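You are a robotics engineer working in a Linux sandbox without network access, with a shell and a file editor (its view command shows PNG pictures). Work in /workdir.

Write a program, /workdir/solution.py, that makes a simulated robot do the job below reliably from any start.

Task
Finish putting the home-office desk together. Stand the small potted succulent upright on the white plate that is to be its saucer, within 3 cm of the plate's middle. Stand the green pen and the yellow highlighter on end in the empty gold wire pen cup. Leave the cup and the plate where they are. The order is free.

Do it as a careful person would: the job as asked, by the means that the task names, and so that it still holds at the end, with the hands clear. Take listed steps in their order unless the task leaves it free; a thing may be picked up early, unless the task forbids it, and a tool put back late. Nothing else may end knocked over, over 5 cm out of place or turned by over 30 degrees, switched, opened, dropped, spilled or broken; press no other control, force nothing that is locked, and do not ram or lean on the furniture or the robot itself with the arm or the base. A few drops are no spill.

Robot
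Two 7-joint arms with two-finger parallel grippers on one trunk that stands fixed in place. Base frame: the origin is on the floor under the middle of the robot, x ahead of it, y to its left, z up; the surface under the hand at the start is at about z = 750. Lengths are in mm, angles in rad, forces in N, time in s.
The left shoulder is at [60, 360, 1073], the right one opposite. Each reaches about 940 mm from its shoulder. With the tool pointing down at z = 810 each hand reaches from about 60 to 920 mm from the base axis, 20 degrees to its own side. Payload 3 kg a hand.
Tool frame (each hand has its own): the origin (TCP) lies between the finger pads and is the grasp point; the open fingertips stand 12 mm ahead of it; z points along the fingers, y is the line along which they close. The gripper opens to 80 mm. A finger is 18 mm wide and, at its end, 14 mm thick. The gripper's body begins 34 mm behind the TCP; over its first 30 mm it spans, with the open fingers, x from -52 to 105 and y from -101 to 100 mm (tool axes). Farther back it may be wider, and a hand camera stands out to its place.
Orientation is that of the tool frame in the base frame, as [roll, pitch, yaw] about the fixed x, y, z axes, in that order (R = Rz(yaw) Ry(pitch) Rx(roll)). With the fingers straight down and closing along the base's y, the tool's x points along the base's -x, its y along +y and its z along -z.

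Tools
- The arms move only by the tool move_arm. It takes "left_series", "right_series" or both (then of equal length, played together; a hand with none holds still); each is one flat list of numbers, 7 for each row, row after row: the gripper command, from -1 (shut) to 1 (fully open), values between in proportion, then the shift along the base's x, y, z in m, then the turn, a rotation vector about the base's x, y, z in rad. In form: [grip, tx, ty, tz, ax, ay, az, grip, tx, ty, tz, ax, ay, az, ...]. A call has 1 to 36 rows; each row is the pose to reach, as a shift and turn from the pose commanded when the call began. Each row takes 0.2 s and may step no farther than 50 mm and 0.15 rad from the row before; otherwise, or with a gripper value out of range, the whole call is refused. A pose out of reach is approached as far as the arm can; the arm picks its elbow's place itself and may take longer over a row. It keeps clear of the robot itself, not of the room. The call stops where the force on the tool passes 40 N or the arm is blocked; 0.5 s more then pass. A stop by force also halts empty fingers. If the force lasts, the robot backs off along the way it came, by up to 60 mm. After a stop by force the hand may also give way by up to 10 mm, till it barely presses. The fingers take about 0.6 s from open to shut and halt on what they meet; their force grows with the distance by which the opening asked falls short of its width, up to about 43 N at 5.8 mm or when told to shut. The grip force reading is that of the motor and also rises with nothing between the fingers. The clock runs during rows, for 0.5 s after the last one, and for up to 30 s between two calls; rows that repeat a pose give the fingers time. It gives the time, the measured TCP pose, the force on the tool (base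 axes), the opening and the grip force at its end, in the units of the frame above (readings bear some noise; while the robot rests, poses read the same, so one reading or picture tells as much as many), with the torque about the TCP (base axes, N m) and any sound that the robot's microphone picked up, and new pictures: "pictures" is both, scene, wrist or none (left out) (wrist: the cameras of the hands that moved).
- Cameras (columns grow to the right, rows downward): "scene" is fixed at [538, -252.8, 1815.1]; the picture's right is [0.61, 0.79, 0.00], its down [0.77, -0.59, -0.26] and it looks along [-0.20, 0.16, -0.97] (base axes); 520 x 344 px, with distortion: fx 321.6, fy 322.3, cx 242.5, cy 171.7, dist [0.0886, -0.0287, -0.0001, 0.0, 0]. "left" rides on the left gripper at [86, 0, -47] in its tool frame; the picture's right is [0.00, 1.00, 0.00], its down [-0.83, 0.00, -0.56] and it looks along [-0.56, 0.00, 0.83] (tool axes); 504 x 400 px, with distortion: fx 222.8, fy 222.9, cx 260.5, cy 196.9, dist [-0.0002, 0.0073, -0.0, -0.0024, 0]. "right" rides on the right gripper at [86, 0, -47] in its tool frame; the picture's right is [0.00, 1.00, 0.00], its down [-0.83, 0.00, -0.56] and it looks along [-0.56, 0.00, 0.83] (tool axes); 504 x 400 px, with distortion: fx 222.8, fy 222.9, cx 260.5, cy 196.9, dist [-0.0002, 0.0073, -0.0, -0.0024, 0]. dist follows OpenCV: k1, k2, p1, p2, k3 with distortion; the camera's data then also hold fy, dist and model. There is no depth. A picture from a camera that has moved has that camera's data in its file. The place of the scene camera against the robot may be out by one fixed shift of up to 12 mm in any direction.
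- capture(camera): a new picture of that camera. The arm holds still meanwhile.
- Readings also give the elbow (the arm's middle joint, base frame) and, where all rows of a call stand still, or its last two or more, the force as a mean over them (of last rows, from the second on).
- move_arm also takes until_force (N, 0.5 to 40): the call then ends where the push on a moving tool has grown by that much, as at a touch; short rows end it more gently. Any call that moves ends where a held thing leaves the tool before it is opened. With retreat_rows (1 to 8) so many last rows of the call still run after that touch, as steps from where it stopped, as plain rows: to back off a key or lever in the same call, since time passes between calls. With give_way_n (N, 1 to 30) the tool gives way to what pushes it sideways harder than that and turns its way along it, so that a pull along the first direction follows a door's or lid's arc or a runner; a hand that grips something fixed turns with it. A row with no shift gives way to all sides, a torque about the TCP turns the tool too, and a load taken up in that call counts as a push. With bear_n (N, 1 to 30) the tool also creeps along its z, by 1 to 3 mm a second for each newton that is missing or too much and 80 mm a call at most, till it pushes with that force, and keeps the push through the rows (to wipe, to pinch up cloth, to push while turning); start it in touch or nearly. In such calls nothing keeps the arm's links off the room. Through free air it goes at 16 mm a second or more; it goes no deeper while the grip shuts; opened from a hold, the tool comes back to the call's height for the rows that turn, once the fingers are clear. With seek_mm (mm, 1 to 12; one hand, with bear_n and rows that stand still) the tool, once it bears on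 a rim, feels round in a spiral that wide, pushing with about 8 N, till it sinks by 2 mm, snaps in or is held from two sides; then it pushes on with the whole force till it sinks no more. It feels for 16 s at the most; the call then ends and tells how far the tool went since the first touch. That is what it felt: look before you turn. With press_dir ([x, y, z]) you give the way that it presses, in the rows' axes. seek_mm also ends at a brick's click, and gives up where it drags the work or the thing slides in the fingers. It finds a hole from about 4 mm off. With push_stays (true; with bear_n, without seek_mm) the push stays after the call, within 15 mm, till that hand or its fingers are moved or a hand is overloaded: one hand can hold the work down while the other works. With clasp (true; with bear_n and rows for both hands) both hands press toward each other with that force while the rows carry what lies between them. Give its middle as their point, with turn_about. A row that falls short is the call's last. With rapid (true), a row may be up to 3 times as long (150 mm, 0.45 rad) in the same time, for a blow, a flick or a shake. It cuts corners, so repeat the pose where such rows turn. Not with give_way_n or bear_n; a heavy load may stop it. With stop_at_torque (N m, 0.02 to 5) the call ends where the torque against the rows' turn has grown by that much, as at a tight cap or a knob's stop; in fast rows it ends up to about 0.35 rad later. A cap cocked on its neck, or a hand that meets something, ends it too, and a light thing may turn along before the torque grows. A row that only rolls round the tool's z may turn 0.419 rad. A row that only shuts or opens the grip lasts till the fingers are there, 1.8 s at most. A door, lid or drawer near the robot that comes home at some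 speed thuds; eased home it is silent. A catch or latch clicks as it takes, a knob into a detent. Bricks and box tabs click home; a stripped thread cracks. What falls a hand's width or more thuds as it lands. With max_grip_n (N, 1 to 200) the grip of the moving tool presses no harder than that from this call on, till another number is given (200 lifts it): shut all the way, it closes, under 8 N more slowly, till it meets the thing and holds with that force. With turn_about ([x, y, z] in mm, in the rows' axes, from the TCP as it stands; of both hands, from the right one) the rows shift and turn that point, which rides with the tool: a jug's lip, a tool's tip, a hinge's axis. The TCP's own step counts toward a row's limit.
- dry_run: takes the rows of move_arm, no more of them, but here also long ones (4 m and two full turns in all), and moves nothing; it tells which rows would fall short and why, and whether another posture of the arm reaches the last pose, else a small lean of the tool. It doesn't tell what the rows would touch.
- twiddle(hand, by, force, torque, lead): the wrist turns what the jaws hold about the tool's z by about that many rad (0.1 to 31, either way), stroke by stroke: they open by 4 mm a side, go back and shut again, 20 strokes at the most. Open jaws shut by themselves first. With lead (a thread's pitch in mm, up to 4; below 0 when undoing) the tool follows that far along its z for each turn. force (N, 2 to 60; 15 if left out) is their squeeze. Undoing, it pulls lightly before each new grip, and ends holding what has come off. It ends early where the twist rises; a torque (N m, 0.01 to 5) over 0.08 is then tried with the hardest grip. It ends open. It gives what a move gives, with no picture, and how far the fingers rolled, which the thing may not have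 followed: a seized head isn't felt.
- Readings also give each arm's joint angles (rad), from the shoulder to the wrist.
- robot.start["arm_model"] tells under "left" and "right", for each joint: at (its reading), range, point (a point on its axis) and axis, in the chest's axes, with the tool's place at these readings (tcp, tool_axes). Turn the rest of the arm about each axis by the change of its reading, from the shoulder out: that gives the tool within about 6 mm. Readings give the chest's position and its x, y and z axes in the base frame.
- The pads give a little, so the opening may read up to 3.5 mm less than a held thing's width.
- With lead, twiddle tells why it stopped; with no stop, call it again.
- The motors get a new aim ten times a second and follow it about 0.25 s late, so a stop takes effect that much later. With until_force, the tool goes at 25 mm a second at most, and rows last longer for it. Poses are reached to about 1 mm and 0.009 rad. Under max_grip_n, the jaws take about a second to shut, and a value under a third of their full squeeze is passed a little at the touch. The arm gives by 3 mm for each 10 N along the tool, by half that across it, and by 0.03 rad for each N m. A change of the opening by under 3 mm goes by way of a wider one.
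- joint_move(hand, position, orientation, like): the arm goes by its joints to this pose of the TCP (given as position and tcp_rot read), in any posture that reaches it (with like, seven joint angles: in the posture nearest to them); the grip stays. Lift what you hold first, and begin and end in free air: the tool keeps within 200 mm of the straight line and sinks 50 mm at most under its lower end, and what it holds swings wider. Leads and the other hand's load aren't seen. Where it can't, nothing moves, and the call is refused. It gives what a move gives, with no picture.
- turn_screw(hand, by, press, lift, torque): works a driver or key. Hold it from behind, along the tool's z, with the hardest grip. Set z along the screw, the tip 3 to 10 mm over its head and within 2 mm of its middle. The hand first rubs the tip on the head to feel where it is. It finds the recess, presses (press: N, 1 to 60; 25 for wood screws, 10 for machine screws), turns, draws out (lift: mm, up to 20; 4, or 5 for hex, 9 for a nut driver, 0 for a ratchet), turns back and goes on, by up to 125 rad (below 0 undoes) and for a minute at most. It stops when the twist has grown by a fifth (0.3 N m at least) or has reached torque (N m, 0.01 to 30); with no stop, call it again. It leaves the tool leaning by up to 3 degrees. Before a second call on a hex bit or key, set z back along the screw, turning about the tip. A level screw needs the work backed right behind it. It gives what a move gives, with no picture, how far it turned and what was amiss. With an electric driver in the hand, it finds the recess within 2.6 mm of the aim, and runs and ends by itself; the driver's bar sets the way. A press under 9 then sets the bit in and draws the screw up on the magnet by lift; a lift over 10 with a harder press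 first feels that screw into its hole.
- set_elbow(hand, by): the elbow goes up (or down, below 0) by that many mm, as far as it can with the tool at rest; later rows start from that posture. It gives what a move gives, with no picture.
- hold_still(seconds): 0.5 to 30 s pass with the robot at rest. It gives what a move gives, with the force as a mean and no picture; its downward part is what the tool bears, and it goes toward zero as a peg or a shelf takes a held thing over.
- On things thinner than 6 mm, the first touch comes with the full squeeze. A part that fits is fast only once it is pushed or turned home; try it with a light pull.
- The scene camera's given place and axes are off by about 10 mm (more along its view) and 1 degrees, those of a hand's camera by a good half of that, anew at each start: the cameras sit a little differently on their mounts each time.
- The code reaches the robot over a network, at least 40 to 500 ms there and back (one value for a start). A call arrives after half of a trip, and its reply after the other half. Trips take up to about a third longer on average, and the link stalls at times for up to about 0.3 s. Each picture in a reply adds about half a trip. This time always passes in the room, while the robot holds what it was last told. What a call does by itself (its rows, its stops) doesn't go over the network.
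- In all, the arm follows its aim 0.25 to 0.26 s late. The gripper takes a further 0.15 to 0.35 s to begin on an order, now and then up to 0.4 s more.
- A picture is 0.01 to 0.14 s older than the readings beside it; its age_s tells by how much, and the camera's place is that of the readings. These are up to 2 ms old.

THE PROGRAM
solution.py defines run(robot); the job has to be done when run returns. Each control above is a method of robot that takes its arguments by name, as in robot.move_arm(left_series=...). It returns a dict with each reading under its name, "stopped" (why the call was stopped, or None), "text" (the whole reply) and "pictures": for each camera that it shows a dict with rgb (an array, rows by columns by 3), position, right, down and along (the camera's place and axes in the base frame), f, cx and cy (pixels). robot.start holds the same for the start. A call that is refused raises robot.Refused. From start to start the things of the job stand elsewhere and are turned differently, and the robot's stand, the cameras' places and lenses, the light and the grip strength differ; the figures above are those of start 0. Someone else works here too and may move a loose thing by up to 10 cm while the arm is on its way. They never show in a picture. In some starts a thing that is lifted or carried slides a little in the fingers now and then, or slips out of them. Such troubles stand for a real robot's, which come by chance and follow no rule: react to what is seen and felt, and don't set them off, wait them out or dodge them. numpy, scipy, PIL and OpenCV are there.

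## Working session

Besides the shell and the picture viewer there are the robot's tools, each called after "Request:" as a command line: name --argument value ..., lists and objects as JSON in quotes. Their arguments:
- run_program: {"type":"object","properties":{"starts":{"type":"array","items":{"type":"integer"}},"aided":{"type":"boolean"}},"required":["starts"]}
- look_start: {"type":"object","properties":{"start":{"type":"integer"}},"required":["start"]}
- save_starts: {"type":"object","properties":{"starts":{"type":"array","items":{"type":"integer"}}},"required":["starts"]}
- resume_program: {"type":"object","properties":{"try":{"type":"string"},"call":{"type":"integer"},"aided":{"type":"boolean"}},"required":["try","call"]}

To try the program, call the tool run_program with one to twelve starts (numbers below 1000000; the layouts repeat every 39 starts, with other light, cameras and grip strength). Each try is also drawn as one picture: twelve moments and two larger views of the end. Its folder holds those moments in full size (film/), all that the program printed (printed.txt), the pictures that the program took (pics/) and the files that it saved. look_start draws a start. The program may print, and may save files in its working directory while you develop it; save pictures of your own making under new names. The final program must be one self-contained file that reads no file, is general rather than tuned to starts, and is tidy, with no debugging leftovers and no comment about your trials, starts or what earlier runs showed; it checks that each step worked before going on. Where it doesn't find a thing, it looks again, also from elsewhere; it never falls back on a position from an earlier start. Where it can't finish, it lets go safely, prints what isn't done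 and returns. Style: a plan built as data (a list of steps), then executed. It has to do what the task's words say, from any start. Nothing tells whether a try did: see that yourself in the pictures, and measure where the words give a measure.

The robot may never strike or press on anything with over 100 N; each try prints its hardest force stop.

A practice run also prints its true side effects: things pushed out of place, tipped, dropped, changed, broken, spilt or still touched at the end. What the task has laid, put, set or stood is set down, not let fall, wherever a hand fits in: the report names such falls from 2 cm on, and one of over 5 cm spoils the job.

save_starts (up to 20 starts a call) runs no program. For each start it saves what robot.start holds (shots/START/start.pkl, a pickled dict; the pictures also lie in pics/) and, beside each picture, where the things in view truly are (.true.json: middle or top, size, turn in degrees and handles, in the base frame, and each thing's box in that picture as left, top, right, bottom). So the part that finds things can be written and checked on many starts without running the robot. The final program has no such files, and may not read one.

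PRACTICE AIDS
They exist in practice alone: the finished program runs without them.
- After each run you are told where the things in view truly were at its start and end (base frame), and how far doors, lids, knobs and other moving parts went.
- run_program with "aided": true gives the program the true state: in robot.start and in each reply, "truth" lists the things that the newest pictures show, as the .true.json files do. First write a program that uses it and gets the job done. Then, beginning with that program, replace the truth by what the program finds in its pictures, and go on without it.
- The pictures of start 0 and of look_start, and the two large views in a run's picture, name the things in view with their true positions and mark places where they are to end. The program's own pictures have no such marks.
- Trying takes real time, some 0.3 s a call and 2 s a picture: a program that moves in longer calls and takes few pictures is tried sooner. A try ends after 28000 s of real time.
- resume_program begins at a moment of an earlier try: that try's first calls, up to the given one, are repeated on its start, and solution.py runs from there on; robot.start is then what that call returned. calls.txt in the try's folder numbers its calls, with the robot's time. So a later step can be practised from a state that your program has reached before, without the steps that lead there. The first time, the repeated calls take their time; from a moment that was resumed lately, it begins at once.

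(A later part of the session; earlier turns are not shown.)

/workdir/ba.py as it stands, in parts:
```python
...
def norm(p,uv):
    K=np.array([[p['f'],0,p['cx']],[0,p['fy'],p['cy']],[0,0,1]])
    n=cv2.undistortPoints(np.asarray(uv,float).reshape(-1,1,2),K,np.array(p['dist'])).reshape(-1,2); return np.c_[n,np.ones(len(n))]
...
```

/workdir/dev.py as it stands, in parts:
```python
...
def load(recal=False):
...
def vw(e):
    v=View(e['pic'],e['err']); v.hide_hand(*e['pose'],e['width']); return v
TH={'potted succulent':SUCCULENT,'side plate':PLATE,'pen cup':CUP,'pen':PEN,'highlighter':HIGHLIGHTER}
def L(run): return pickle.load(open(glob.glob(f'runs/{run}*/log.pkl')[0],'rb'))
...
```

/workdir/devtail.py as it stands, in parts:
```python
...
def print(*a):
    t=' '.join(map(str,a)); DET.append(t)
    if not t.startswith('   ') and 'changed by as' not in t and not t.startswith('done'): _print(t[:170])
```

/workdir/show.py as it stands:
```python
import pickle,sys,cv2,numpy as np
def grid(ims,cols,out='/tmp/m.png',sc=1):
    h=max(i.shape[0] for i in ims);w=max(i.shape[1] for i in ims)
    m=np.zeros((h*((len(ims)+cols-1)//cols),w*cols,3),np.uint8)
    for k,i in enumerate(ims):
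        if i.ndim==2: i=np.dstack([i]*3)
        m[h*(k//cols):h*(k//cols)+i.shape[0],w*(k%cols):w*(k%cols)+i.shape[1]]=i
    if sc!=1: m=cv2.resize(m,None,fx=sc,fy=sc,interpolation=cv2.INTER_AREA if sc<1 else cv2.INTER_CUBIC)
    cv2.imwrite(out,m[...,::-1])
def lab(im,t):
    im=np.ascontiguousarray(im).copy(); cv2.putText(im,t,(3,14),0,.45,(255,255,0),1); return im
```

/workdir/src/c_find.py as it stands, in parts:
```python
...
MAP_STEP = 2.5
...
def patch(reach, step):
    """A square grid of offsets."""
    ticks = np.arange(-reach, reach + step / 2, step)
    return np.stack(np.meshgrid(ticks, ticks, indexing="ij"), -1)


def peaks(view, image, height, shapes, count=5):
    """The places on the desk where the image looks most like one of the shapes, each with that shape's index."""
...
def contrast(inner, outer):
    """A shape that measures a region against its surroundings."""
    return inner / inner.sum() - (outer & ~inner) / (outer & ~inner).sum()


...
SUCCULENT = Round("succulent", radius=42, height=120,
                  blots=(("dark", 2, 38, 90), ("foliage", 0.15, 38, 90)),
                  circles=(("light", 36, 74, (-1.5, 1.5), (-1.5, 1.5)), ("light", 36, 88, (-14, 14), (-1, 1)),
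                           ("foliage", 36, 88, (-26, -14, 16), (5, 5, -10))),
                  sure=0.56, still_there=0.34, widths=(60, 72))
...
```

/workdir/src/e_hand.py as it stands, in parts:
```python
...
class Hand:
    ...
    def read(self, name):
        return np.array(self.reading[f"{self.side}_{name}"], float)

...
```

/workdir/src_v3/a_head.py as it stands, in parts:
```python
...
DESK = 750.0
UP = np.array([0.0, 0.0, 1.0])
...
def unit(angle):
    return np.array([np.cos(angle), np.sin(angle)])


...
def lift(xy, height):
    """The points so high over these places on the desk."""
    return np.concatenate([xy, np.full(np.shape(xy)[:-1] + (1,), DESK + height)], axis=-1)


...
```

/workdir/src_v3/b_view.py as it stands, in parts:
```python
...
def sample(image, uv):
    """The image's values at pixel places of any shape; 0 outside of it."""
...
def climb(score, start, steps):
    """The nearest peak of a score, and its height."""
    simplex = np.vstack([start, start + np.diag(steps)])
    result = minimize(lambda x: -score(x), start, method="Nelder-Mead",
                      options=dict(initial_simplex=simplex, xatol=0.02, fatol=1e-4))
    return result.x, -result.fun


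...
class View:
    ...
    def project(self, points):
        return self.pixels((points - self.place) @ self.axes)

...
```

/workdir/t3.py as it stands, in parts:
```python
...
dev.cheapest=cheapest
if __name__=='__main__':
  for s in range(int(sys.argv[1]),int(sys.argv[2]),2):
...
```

View /tmp/m.png

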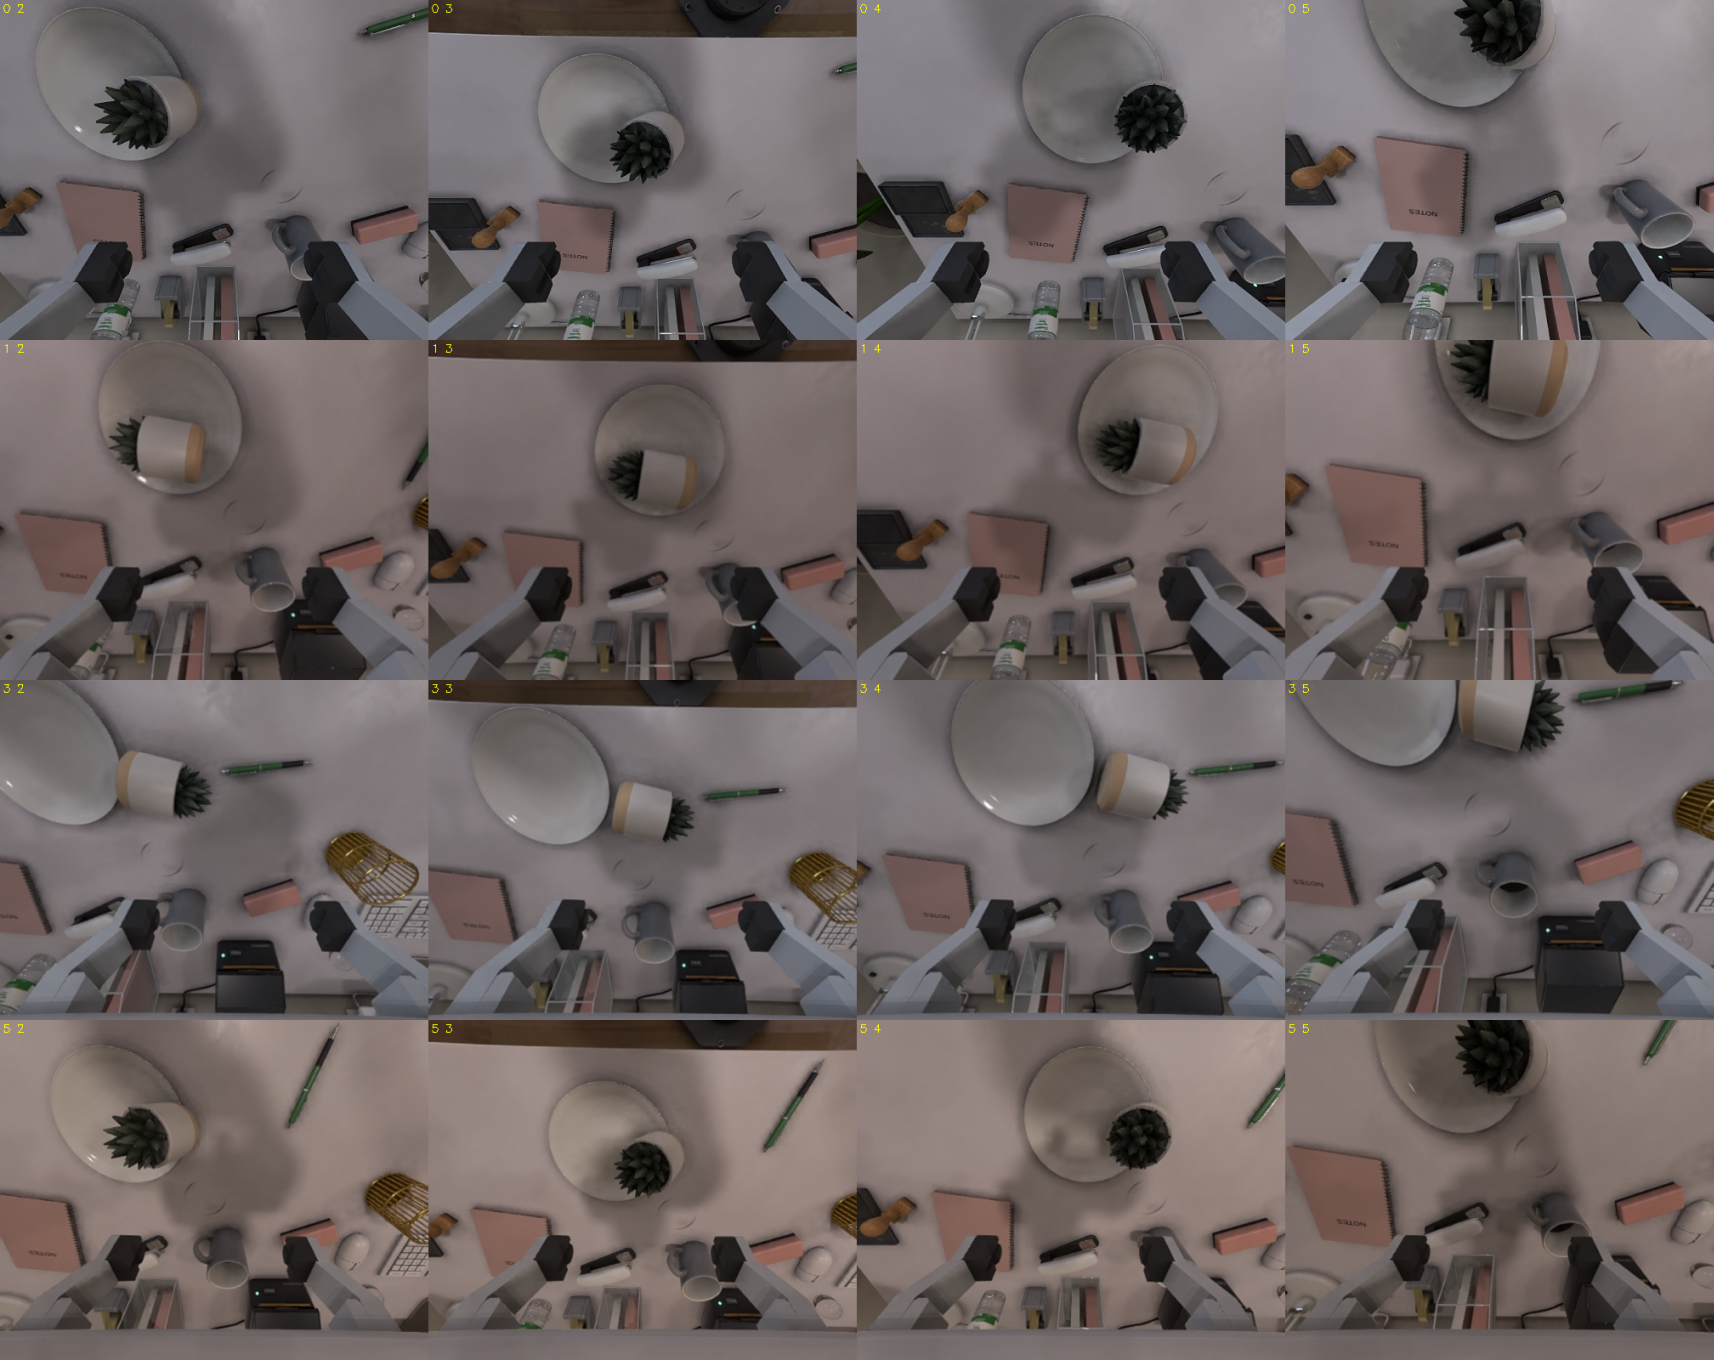

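```bash
cd /workdir && cat > pose5.py <<'E'
P=dict(top=74,band=17,ros=88,rr=29,dk=0.7,tan=0.14)
def soft(x):
    return np.clip(x / 5 + 0.5, 0, 1)

def plant_parts(eye, rays, foot, way):
    """How far each ray from the eye meets the succulent's leaves, its pot's wall, and the band round its foot."""
    def passes(point):
        return np.sqrt(np.maximum(np.sum((point - eye) ** 2) - (rays @ (point - eye)) ** 2, 0))
    start, rise = (eye - foot) @ way, rays @ way
    out, slant = eye - foot - start * way, np.sqrt(1.0001 - rise ** 2)
    near = -(rays @ out) / slant
    miss = np.sqrt(np.maximum(out @ out - near ** 2, 0))
    half = np.sqrt(np.maximum(38 ** 2 - miss ** 2, 0))
    entry, leave = (start * slant + rise * (near + side * half) for side in (-1, 1))
    within = soft(38 - miss)
    above = soft(entry - P['top'] * slant)
    wall = within * (1 - above) * soft(np.maximum(entry, leave))
    band = wall * soft(P['band'] * slant - entry) 
    leaves = above * np.maximum(soft(P['rr'] - passes(foot + P['ros'] * way)), within * soft(P['top'] * slant - leave))
    return leaves, wall - band, band

def prepare(views, point, step):
    shots=[]
    for view in views:
        points = point + np.pad(patch(130, step).reshape(-1, 2), ((0, 0), (0, 1)))
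        uv, rays = view.project(points), points - view.place
        seen = sample(view.inside, uv)
        leafy = (soft(12*(sample(view.dark, uv) - P['dk'])) + soft(50*(sample(view.foliage, uv) - 0.06)))/2
        tan = soft(40*(sample(view.yellow, uv) - P['tan'])) * (1-leafy)
        shots.append((view.place, rays / np.linalg.norm(rays, axis=1)[:, None], seen * np.array([2*leafy - 1, -leafy - tan, 2*tan - 1]) * step**2/4000))
    return shots
def lean_way(p):
    return Rotation.from_rotvec([-p[1], p[0], 0]).apply(UP)
def pscore(shots,p):
    way=lean_way(p[3:]/60)
    return np.mean([np.sum(plant_parts(eye, rays, p[:3]-90*way, way) * w) for eye, rays, w in shots])
def plant_pose(views):
    tries=[]
    for h in (42,95):
        dist=np.linalg.norm(patch(55,MAP_STEP),axis=-1)
        for v in views[1:2]:
          for im,lim in (('dark',2),('foliage',.15)):
            for xy,_ in peaks(v,np.clip(getattr(v,im),-lim,lim),h,[contrast(dist<30,dist<55)],2):
                pt=lift(xy,h); shots=prepare(views,pt,8)
                for lean in ([np.zeros(2)] if h>50 else [np.pi/2*unit(a) for a in np.arange(0,6.2,np.pi/6)]):
                    p=np.append(pt,60*lean); tries.append((pscore(shots,p),p))
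    out=[]
    for s,p in sorted(tries,key=lambda t:-t[0])[:3]:
        shots=prepare(views,p[:3],4)
        for k in range(2): p,s=climb(lambda q:pscore(shots,q),p,[8]*5)
        out.append((s,p))
    s,p=max(out,key=cost_of); way=lean_way(p[3:]/60)
    return p[:3],way,s
E
cat > t28.py <<'E'
from dev import *
exec(open('pose5.py').read())
for s in (0,1,2,3,4,5,7,10):
    log=pickle.load(open(f'runs/019_start{s}/log.pkl','rb')); t=time.time()
    g,way,sc=plant_pose([vw(e) for e in log[2:5]]); T=log[-1]['T']['potted succulent']
    print(s,'true tilt',T['tilt'],'est',np.degrees(np.arccos(way[2])).round(),'az',np.degrees(np.arctan2(way[1],way[0])).round(),'yaw',T['yaw'],'err',g-30*way-T['centre'],'along',((g-30*way-T['centre'])@way).round(1),round(sc,2),round(time.time()-t,1))
E
python t28.py
```

```text
0 true tilt 21 est 20.0 az 145.0 yaw -173.0 err [ 5.8 -9.9 -0.5] along -4.1 1.1 1.5
1 true tilt 90 est 89.0 az -101.0 yaw -12.0 err [ 0.4 -2.6 -0.5] along 2.5 0.59 1.1
2 true tilt 19 est 31.0 az -179.0 yaw 172.0 err [ 6.1 -7.7 -1. ] along -3.9 1.16 1.2
3 true tilt 90 est 90.0 az 78.0 yaw -12.0 err [ 1.8  1.7 -2.4] along 2.0 0.41 1.0
4 true tilt 23 est 24.0 az -112.0 yaw -54.0 err [ 1.1 -1.5 -4.2] along -3.5 1.05 1.1
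5 true tilt 23 est 24.0 az -103.0 yaw -78.0 err [ 3.3 -2.4 -2.9] along -2.0 0.9 1.1
7 true tilt 90 est 90.0 az 88.0 yaw 177.0 err [-1.8  0.2 -1.7] along 0.2 0.43 1.2
10 true tilt 90 est 90.0 az 90.0 yaw -2.0 err [-0.8  2.1 -1.3] along 2.1 0.41 2.2
```

```bash
cd /workdir && cat > t29.py <<'E'
from dev import *
exec(open('pose5.py').read())
def overlay(e,foot,way,mid):
    v=vw(e); u0=v.project(mid); S=3; R=65
    pts=mid+np.pad(patch(160,.5).reshape(-1,2),((0,0),(0,1))); rays=pts-v.place; rays/=np.linalg.norm(rays,axis=1)[:,None]
    parts=plant_parts(v.place,rays,foot,way); uv=(v.project(pts)-u0+R)*S
    M=np.float32([[S,0,(R-u0[0])*S],[0,S,(R-u0[1])*S]]); im=cv2.warpAffine(np.uint8(np.clip(np.float32(e['pic']['rgb'])*1.5,0,255)),M,(2*R*S,2*R*S),flags=cv2.INTER_CUBIC)
    for p,c in zip(parts,((0,255,0),(0,128,255),(255,0,0))):
        q=uv[abs(p-.5)<.05].astype(int); q=q[(q.min(1)>=0)&(q.max(1)<2*R*S)]; im[q[:,1],q[:,0]]=c
    return im
if __name__=='__main__':
  ims=[]
  for s in (0,2,3):
    log=pickle.load(open(f'runs/019_start{s}/log.pkl','rb')); T=log[-1]['T']; c=np.array(T['potted succulent']['centre']); inw=np.array(T['side plate']['centre'])[:2]-c[:2]; inw/=np.linalg.norm(inw)
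    t=np.radians(T['potted succulent']['tilt']); way=lean_way(inw*t*(1 if t<1 else -1))
    for e in log[1:5]: ims.append(overlay(e,c-60*way,way,c))
  grid(ims,4,sc=1)
E
python t29.py
```

```text
(no output)
```

View /tmp/m.png

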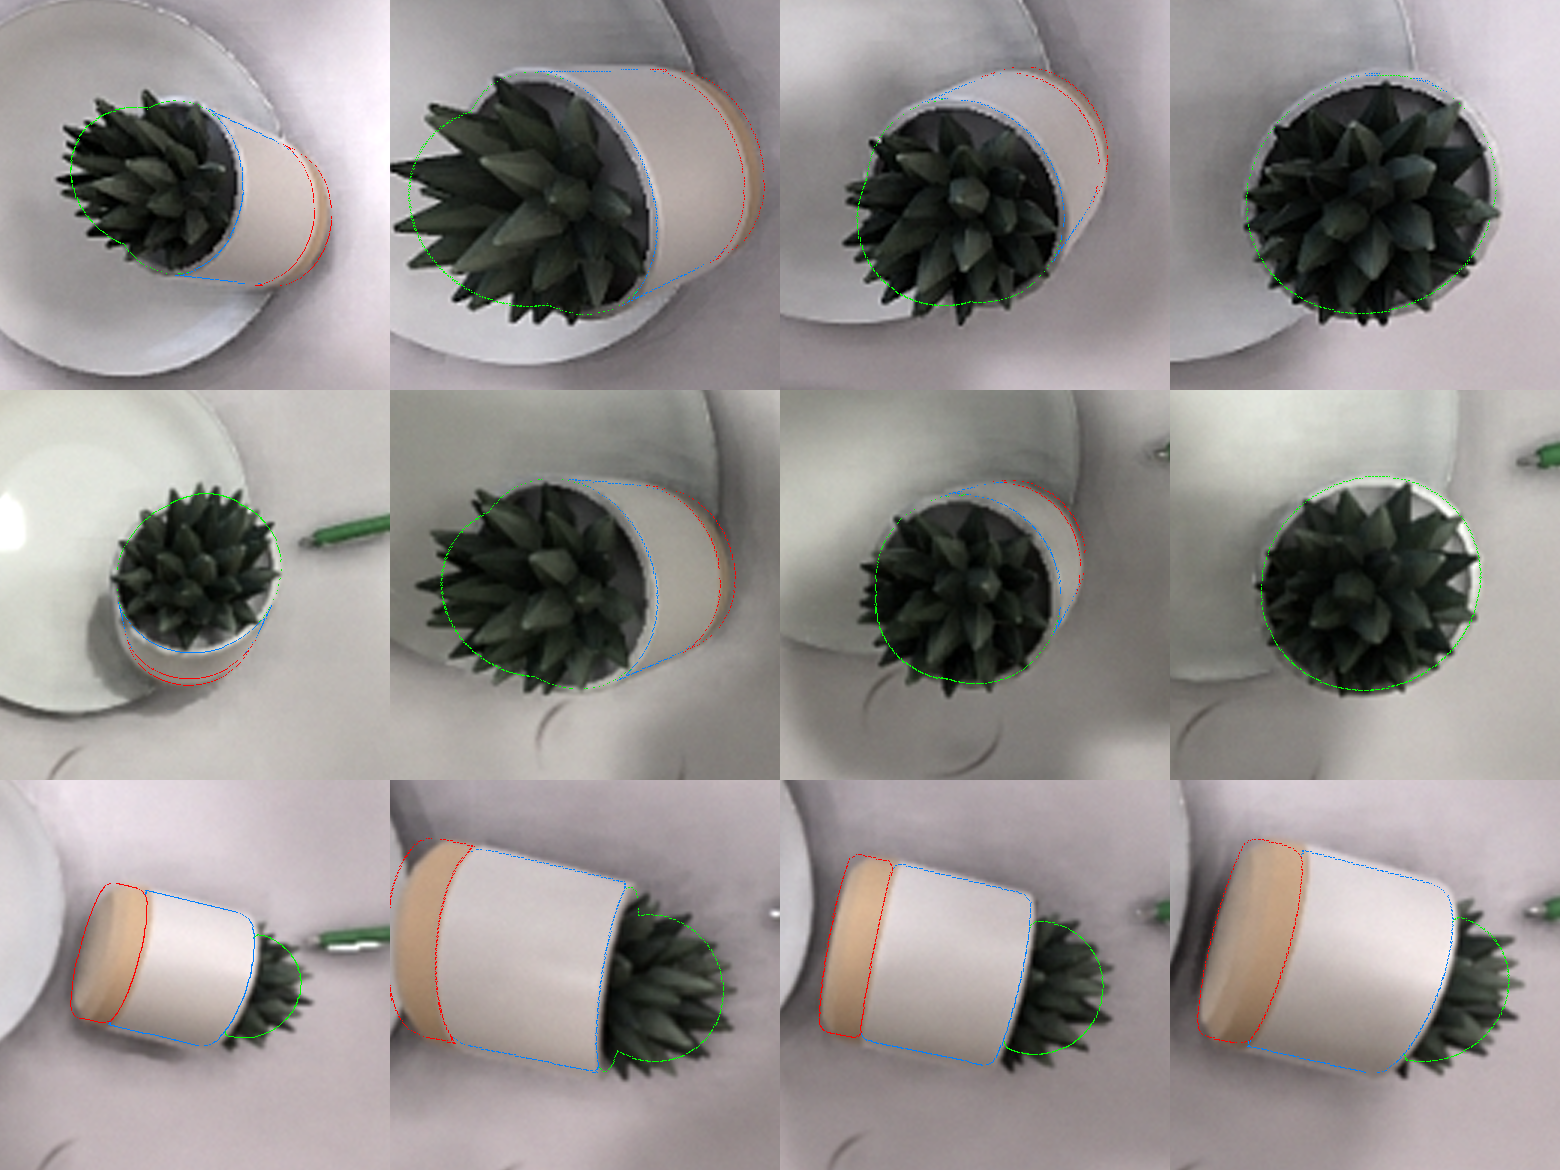

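```bash
cd /workdir && sed -i "s/38 \*\* 2/P['R'] ** 2/; s/soft(38 - miss)/soft(P['R'] - miss)/; s/soft(np.maximum(entry, leave))/soft(np.maximum(entry, leave) - P['foot'] * slant)/; s/2\*tan - 1\]/P['wb']*(2*tan - 1)]/; s/-leafy - tan,/-leafy - P['wb']*tan,/; s/^P=dict(/P=dict(R=38,foot=0,wb=1,/" pose5.py && cat > t30.py <<'E'
from dev import *
exec(open('pose5.py').read())
D=[]
for s in (0,1,2,3,4,5,7,10):
    log=pickle.load(open(f'runs/019_start{s}/log.pkl','rb')); T=log[-1]['T']; c=np.array(T['potted succulent']['centre']); inw=np.array(T['side plate']['centre'])[:2]-c[:2]; inw/=np.linalg.norm(inw)
    t=np.radians(T['potted succulent']['tilt'])
    if t>1: 
        a=np.radians(T['potted succulent']['yaw']+90); inw=unit(a)*(-1 if s==1 else 1)
    way=lean_way(inw*t); D.append((s,[vw(e) for e in log[1:5]],c+30*way,inw*t))
def ev(sel=(1,2,3),verb=False):
    E=[]
    for s,views,g,lean in D:
        sh=prepare([views[i] for i in sel],g,4); p=np.append(g,60*lean*(lean@lean>1))
        for k in range(2): p,sc=climb(lambda q:pscore(sh,q),p,[8]*5)
        way=lean_way(p[3:]/60); w0=lean_way(lean)
        E.append((np.linalg.norm(p[:3]-g),(p[:3]-g)@w0,np.degrees(np.arccos(way@w0)),sc))
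    E=np.array(E); return f'pos {E[:,0]} along {E[:,1]} ang {E[:,2].round()}'
for ch in [dict(),dict(R=36.5,top=75.5,ros=84,rr=32,foot=3),dict(wb=2),dict(wb=4),dict(tan=.1),dict(ros=86,rr=31),dict(dk=.55),dict(dk=.9)]:
    P.update(ch); print(ch,ev())
print(ev((0,1,2,3)))
E
python t30.py
```

```text
{} pos [   4.9    2.9    2.8    3.2    4.5    3.5 6419.     3.2] along [   1.3    2.5   -0.     1.7   -1.6    0.8 3100.8    1.8] ang [ 20.   1.  17.   0.  20.  23. 115.   1.]
{'R': 36.5, 'top': 75.5, 'ros': 84, 'rr': 32, 'foot': 3} pos [   4.7    2.     1.5    0.9    3.5    3.4 6541.7    2.6] along [   1.1    0.6   -0.1   -0.1   -2.4   -0.3 3128.    -0.1] ang [ 25.   2.  20.   2.  19.  25. 113.   3.]
{'wb': 2} pos [  4.9   1.8   2.5   1.1   4.1   4.5 570.6   2.7] along [  0.3   0.7  -1.5   0.4  -2.3  -0.8 199.8   0.6] ang [ 26.   2.  24.   1.  25.  32. 158.   2.]
{'wb': 4} pos [  4.7   1.6   1.2   3.2   4.    4.4 303.8   3.6] along [ 0.6  0.8  0.   1.2 -2.  -0.9  1.2  1.3] ang [26.  2. 19.  1. 25. 32. 97.  2.]
{'tan': 0.1} pos [  4.6   1.7   1.7   0.6   4.    3.8 349.8   3.5] along [ 0.1  0.5  0.7 -0.2 -2.1 -0.2 16.9 -0. ] ang [26.  4. 19.  3. 25. 28. 99.  4.]
{'ros': 86, 'rr': 31} pos [  5.3   1.8   1.8   0.7   4.    4.  320.3   3.6] along [ 1.3  0.4  0.9 -0.2 -1.2  0.  11.9 -0.1] ang [ 29.   4.  19.   3.  25.  29. 130.   4.]
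{'dk': 0.55} pos [   5.5    1.5    0.8    0.6    4.2    3.5 2384.     3.6] along [    1.4     0.6    -0.3    -0.1     0.5     0.4 -1425.9     0. ] ang [ 27.   4.  19.   3.  25.  28. 115.   4.]
{'dk': 0.9} pos [  4.8   2.    1.3   1.1   5.5   3.8 421.1   3.5] along [   0.4    0.4   -0.2   -0.4   -4.7   -2.1 -126.1   -0.2] ang [ 29.   4.  20.   3.  25.  29. 173.   4.]
pos [  5.    1.3   1.8   0.3   4.6   4.6 219.5   3.9] along [  0.5   0.5  -0.5  -0.   -4.2  -3.7 -19.8   0.2] ang [32.  5. 12.  3. 20. 33. 96.  4.]
```

```bash
cd /workdir && sed -i 's/(-1 if s==1 else 1)/(-1 if s in (1,7) else 1)/; /^for ch in/,$d' t30.py && cat > t31.py <<'E'
exec(open('t30.py').read())
P.update(R=36.5,top=75.5,ros=85,rr=32,foot=3,wb=1,tan=.1)
for s,views,g,lean in D:
    if lean@lean>1: continue
    sh=prepare(views[1:],g,3); out=[]
    for f in (-.5,0,.5,1,1.5,2):
        p,sc=climb(lambda q:pscore(sh,np.append(q,60*f*lean)),g,[4]*3); way=lean_way(f*lean)
        parts=np.mean([np.sum(plant_parts(eye,rays,p-90*way,way)*w,axis=1) for eye,rays,w in sh],axis=0)
        out.append(f'{f}: {sc:.3f} {(parts*100).round(1)}')
    print(s,*out)
v=D[0][1][1]; grid([np.dstack([u8(D[k][1][i].yellow,0,.3)]*3)[:250,50:400] for k in (0,2,4,5) for i in (1,2)],4,sc=1.2)
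E
python t31.py
```

```text
0 -0.5: 0.677 [71.2 -1.  -2.6] 0: 0.684 [71.4 -0.9 -2.1] 0.5: 0.687 [72.  -1.1 -2.3] 1: 0.709 [73.2 -1.4 -0.9] 1.5: 0.658 [73.7 -3.8 -4.1] 2: 0.604 [72.1 -4.6 -7.1]
2 -0.5: 0.711 [76.2 -1.6 -3.6] 0: 0.724 [76.2 -1.1 -2.6] 0.5: 0.737 [76.7 -0.6 -2.4] 1: 0.751 [77.  -0.4 -1.6] 1.5: 0.739 [78.  -1.2 -2.8] 2: 0.707 [77.7 -2.  -5.1]
4 -0.5: 0.629 [66.8 -0.8 -3.2] 0: 0.640 [66.8 -0.5 -2.2] 0.5: 0.650 [67.4 -0.3 -2.1] 1: 0.670 [68.3 -0.3 -1. ] 1.5: 0.639 [69.4 -1.7 -3.7] 2: 0.591 [68.8 -2.6 -7.2]
5 -0.5: 0.555 [59.  -0.9 -2.5] 0: 0.562 [59.1 -0.6 -2.3] 0.5: 0.568 [60.1 -0.4 -2.8] 1: 0.600 [61.7 -0.7 -1. ] 1.5: 0.540 [62.9 -3.4 -5.5] 2: 0.490 [62.2 -4.  -9.2]
```

View /tmp/m.png

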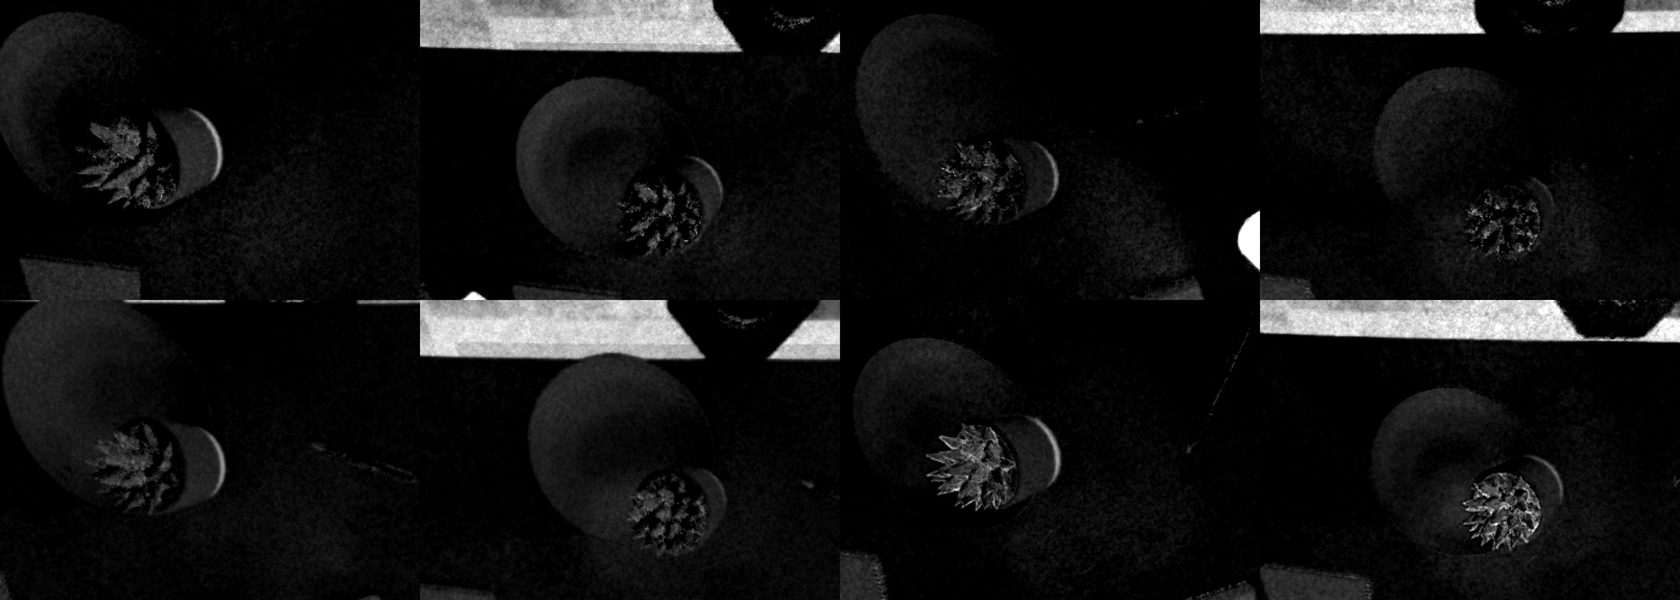

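```bash
cd /workdir && cat > pose6.py <<'E'


def soft(x):
    """A step from 0 to 1 that is 5 wide."""
    return np.clip(x / 5 + 0.5, 0, 1)


def leaning(lean):
    """The direction that leans from the vertical toward this level vector, by its length."""
    return np.append(lean * np.sinc(np.linalg.norm(lean) / np.pi), np.cos(np.linalg.norm(lean)))


def plant_parts(eye, rays, heart, way):
    """How fully each ray from the eye meets the succulent's leaves, its pot's wall and the band round its foot."""
    start, rise = (eye - heart) @ way, rays @ way
    out, slant = eye - heart - start * way, np.sqrt(1.0001 - rise ** 2)
    near = -(rays @ out) / slant
    inside = POT_WALL ** 2 + near ** 2 - out @ out
    entry, leave = ((HEART + start) * slant + rise * (near + side * np.sqrt(inside.clip(0))) for side in (-1, 1))
    within, above = soft(inside / (2 * POT_WALL)), soft(entry - POT_RIM * slant)
    pot = within * (1 - above) * soft(np.maximum(entry, leave) - 3 * slant)
    band = pot * soft(POT_BAND * slant - entry)
    rosette = soft(ROSETTE - np.linalg.norm(np.cross(rays, heart - eye), axis=1))
    return above * np.maximum(rosette, within * soft(POT_RIM * slant - leave)), pot - band, band


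def plant_score(views, near, step):
    """A function that tells how well the views show the succulent with a given heart, near this one, and lean."""
    points, shots = lift(near[:2] + patch(130, step).reshape(-1, 2), near[2] - DESK), []
    for view in views:
        seen, dark, foliage, yellow = (sample(image, view.project(points))
                                       for image in (view.inside, view.dark, view.foliage, view.yellow))
        leafy = (soft(12 * (dark - 0.7)) + soft(50 * (foliage - 0.06))) / 2
        tan = soft(40 * (yellow - TAN)) * (1 - leafy)
        rays = (points - view.place) / np.linalg.norm(points - view.place, axis=1)[:, None]
        shots.append((view.place, rays, seen * [2 * leafy - 1, -leafy - tan, WB * tan - 1] * step ** 2 / 4000))
    return lambda p: np.mean([np.sum(plant_parts(eye, rays, p[:3], leaning(p[3:] / 60)) * worth)
                              for eye, rays, worth in shots])


def plant_pose(views):
    """The middle of the succulent's rosette, its lean, and how well the views show it so, whether it stands or lies."""
    def best_lean(heart, step, spacing):
        score = plant_score(views, heart, step)
        tries = [np.append(heart, lean) for lean in patch(120, spacing).reshape(-1, 2) if np.linalg.norm(lean) < 130]
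        return max(((p, score(p)) for p in tries), key=lambda found: found[1])

    distance = np.linalg.norm(patch(55, MAP_STEP), axis=-1)
    hearts = [lift(xy, height) for height in (42, 90) for view in views for image, limit, *_ in SUCCULENT.blots
              for xy, _ in peaks(view, np.clip(getattr(view, image), -limit, limit), height,
                                 [contrast(distance < 30, distance < 55)], 1)]
    found = []
    for pose, _ in sorted((best_lean(heart, 8, 30) for heart in hearts), key=lambda found: -found[1])[:3]:
        pose, _ = climb(plant_score(views, pose[:3], 5), pose, [8] * 5)
        found.append(climb(plant_score(views, pose[:3], 3), best_lean(pose[:3], 5, 10)[0], [4] * 5))
    pose, fit = max(found, key=lambda found: found[1])
    return pose[:3], pose[3:] / 60, fit
POT_WALL,POT_RIM,POT_BAND,HEART,ROSETTE=36.5,75.5,17,85,32
TAN=.12;WB=3
E
cat > t32.py <<'E'
exec(open('t30.py').read()); exec(open('pose6.py').read())
for s,views,g,lean in D:
    t=time.time(); h,l,f=plant_pose(views[1:]); w0=leaning(lean); e=h+5*leaning(l)-g
    print(s,e,'along',(e@w0).round(1),'ang',np.degrees(np.arccos(leaning(l)@w0)).round(),round(f,2),round(time.time()-t,1))
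E
python t32.py
```

```text
0 [ 1.3 -0.  -2.2] along -2.1 ang 2.0 0.77 3.2
1 [ 1.6 -0.3 -0.7] along -0.0 ang 4.0 0.91 3.4
2 [-0.5  1.   0.2] along 0.0 ang 17.0 0.83 3.3
3 [ 1.2 -2.8 -3.5] along -2.5 ang 7.0 0.82 3.0
4 [ 1.8 -0.8 -4.2] along -4.0 ang 3.0 0.73 3.4
5 [ 0.9 -1.1 -2.4] along -1.8 ang 1.0 0.65 3.1
7 [-2.6 -2.5 -1.1] along -2.6 ang 4.0 0.81 3.1
10 [-2.  -0.7 -1.6] along -0.8 ang 4.0 0.8 3.1
```

```bash
cd /workdir && diff -r src_v3 src
```

```text
diff -r src_v3/c_find.py src/c_find.py
200c200
<                   sure=0.56, still_there=0.34, widths=(60, 76))
---
>                   sure=0.56, still_there=0.34, widths=(60, 72))
diff -r src_v3/e_hand.py src/e_hand.py
111d110
<         self.check_hold()
diff -r src_v3/f_steps.py src/f_steps.py
16c16
<     base = PLATE_FLOOR if off_centre(work) < PLATE.radius + SUCCULENT.radius else 0
---
>     base = np.interp(off_centre(work), (20, 80, 125, 135), (PLATE_FLOOR, PLATE.height, PLATE.height, 0))
19a20,25
> def askew(work, heading):
>     """A cost for closing the fingers across the plate's rim, on which the pot may stand tilted."""
>     outward = work.places[SUCCULENT] - work.places[PLATE]
>     return 10 * abs(outward @ unit(heading + np.pi / 2)) / off_centre(work) if 25 < off_centre(work) < 170 else 0
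> 
> 
46c52
<             yield cost + abs(turn) + 8 * tilt, hand, grasp
---
>             yield cost + abs(turn) + 8 * tilt + askew(work, grasp[3]), hand, grasp
49a56
>     """Grasps the succulent, looking again on the way down; gives the hand."""
53,59c60,67
<     if work.refind(hand, SUCCULENT) > 20:
<         raise Trouble("the succulent is not where it was")
<     grasp = plant_grasp(work, *grasp[3:])
<     hand.move(raised(grasp, 55))
<     if work.refind(hand, SUCCULENT) > 8:
<         raise Trouble("the succulent has been moved")
<     grasp = (grasp + plant_grasp(work, *grasp[3:])) / 2
---
>     for look in range(4):
>         shift = work.refind(hand, SUCCULENT)
>         if shift > 25:
>             raise Trouble("the succulent has been moved")
>         grasp = plant_grasp(work, *grasp[3:])
>         if look and shift < 4:
>             break
>         hand.move(raised(grasp, 55))
61c69
<     if hand.pose[2] > grasp[2] + 6 or work.refind(hand, SUCCULENT) > 10:
---
>     if hand.pose[2] > grasp[2] + 15 or work.refind(hand, SUCCULENT) > 16:
63a72,77
>     for _ in range(4):
>         if hand.read("width") > SUCCULENT.widths[1]:  # a finger is on the pot's rim
>             hand.grip(OPEN)
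>             hand.move(raised(hand.pose, 6))
>             hand.take(SUCCULENT, 22)
>     hand.check_hold()
197a212
>     hand.check_hold()
```

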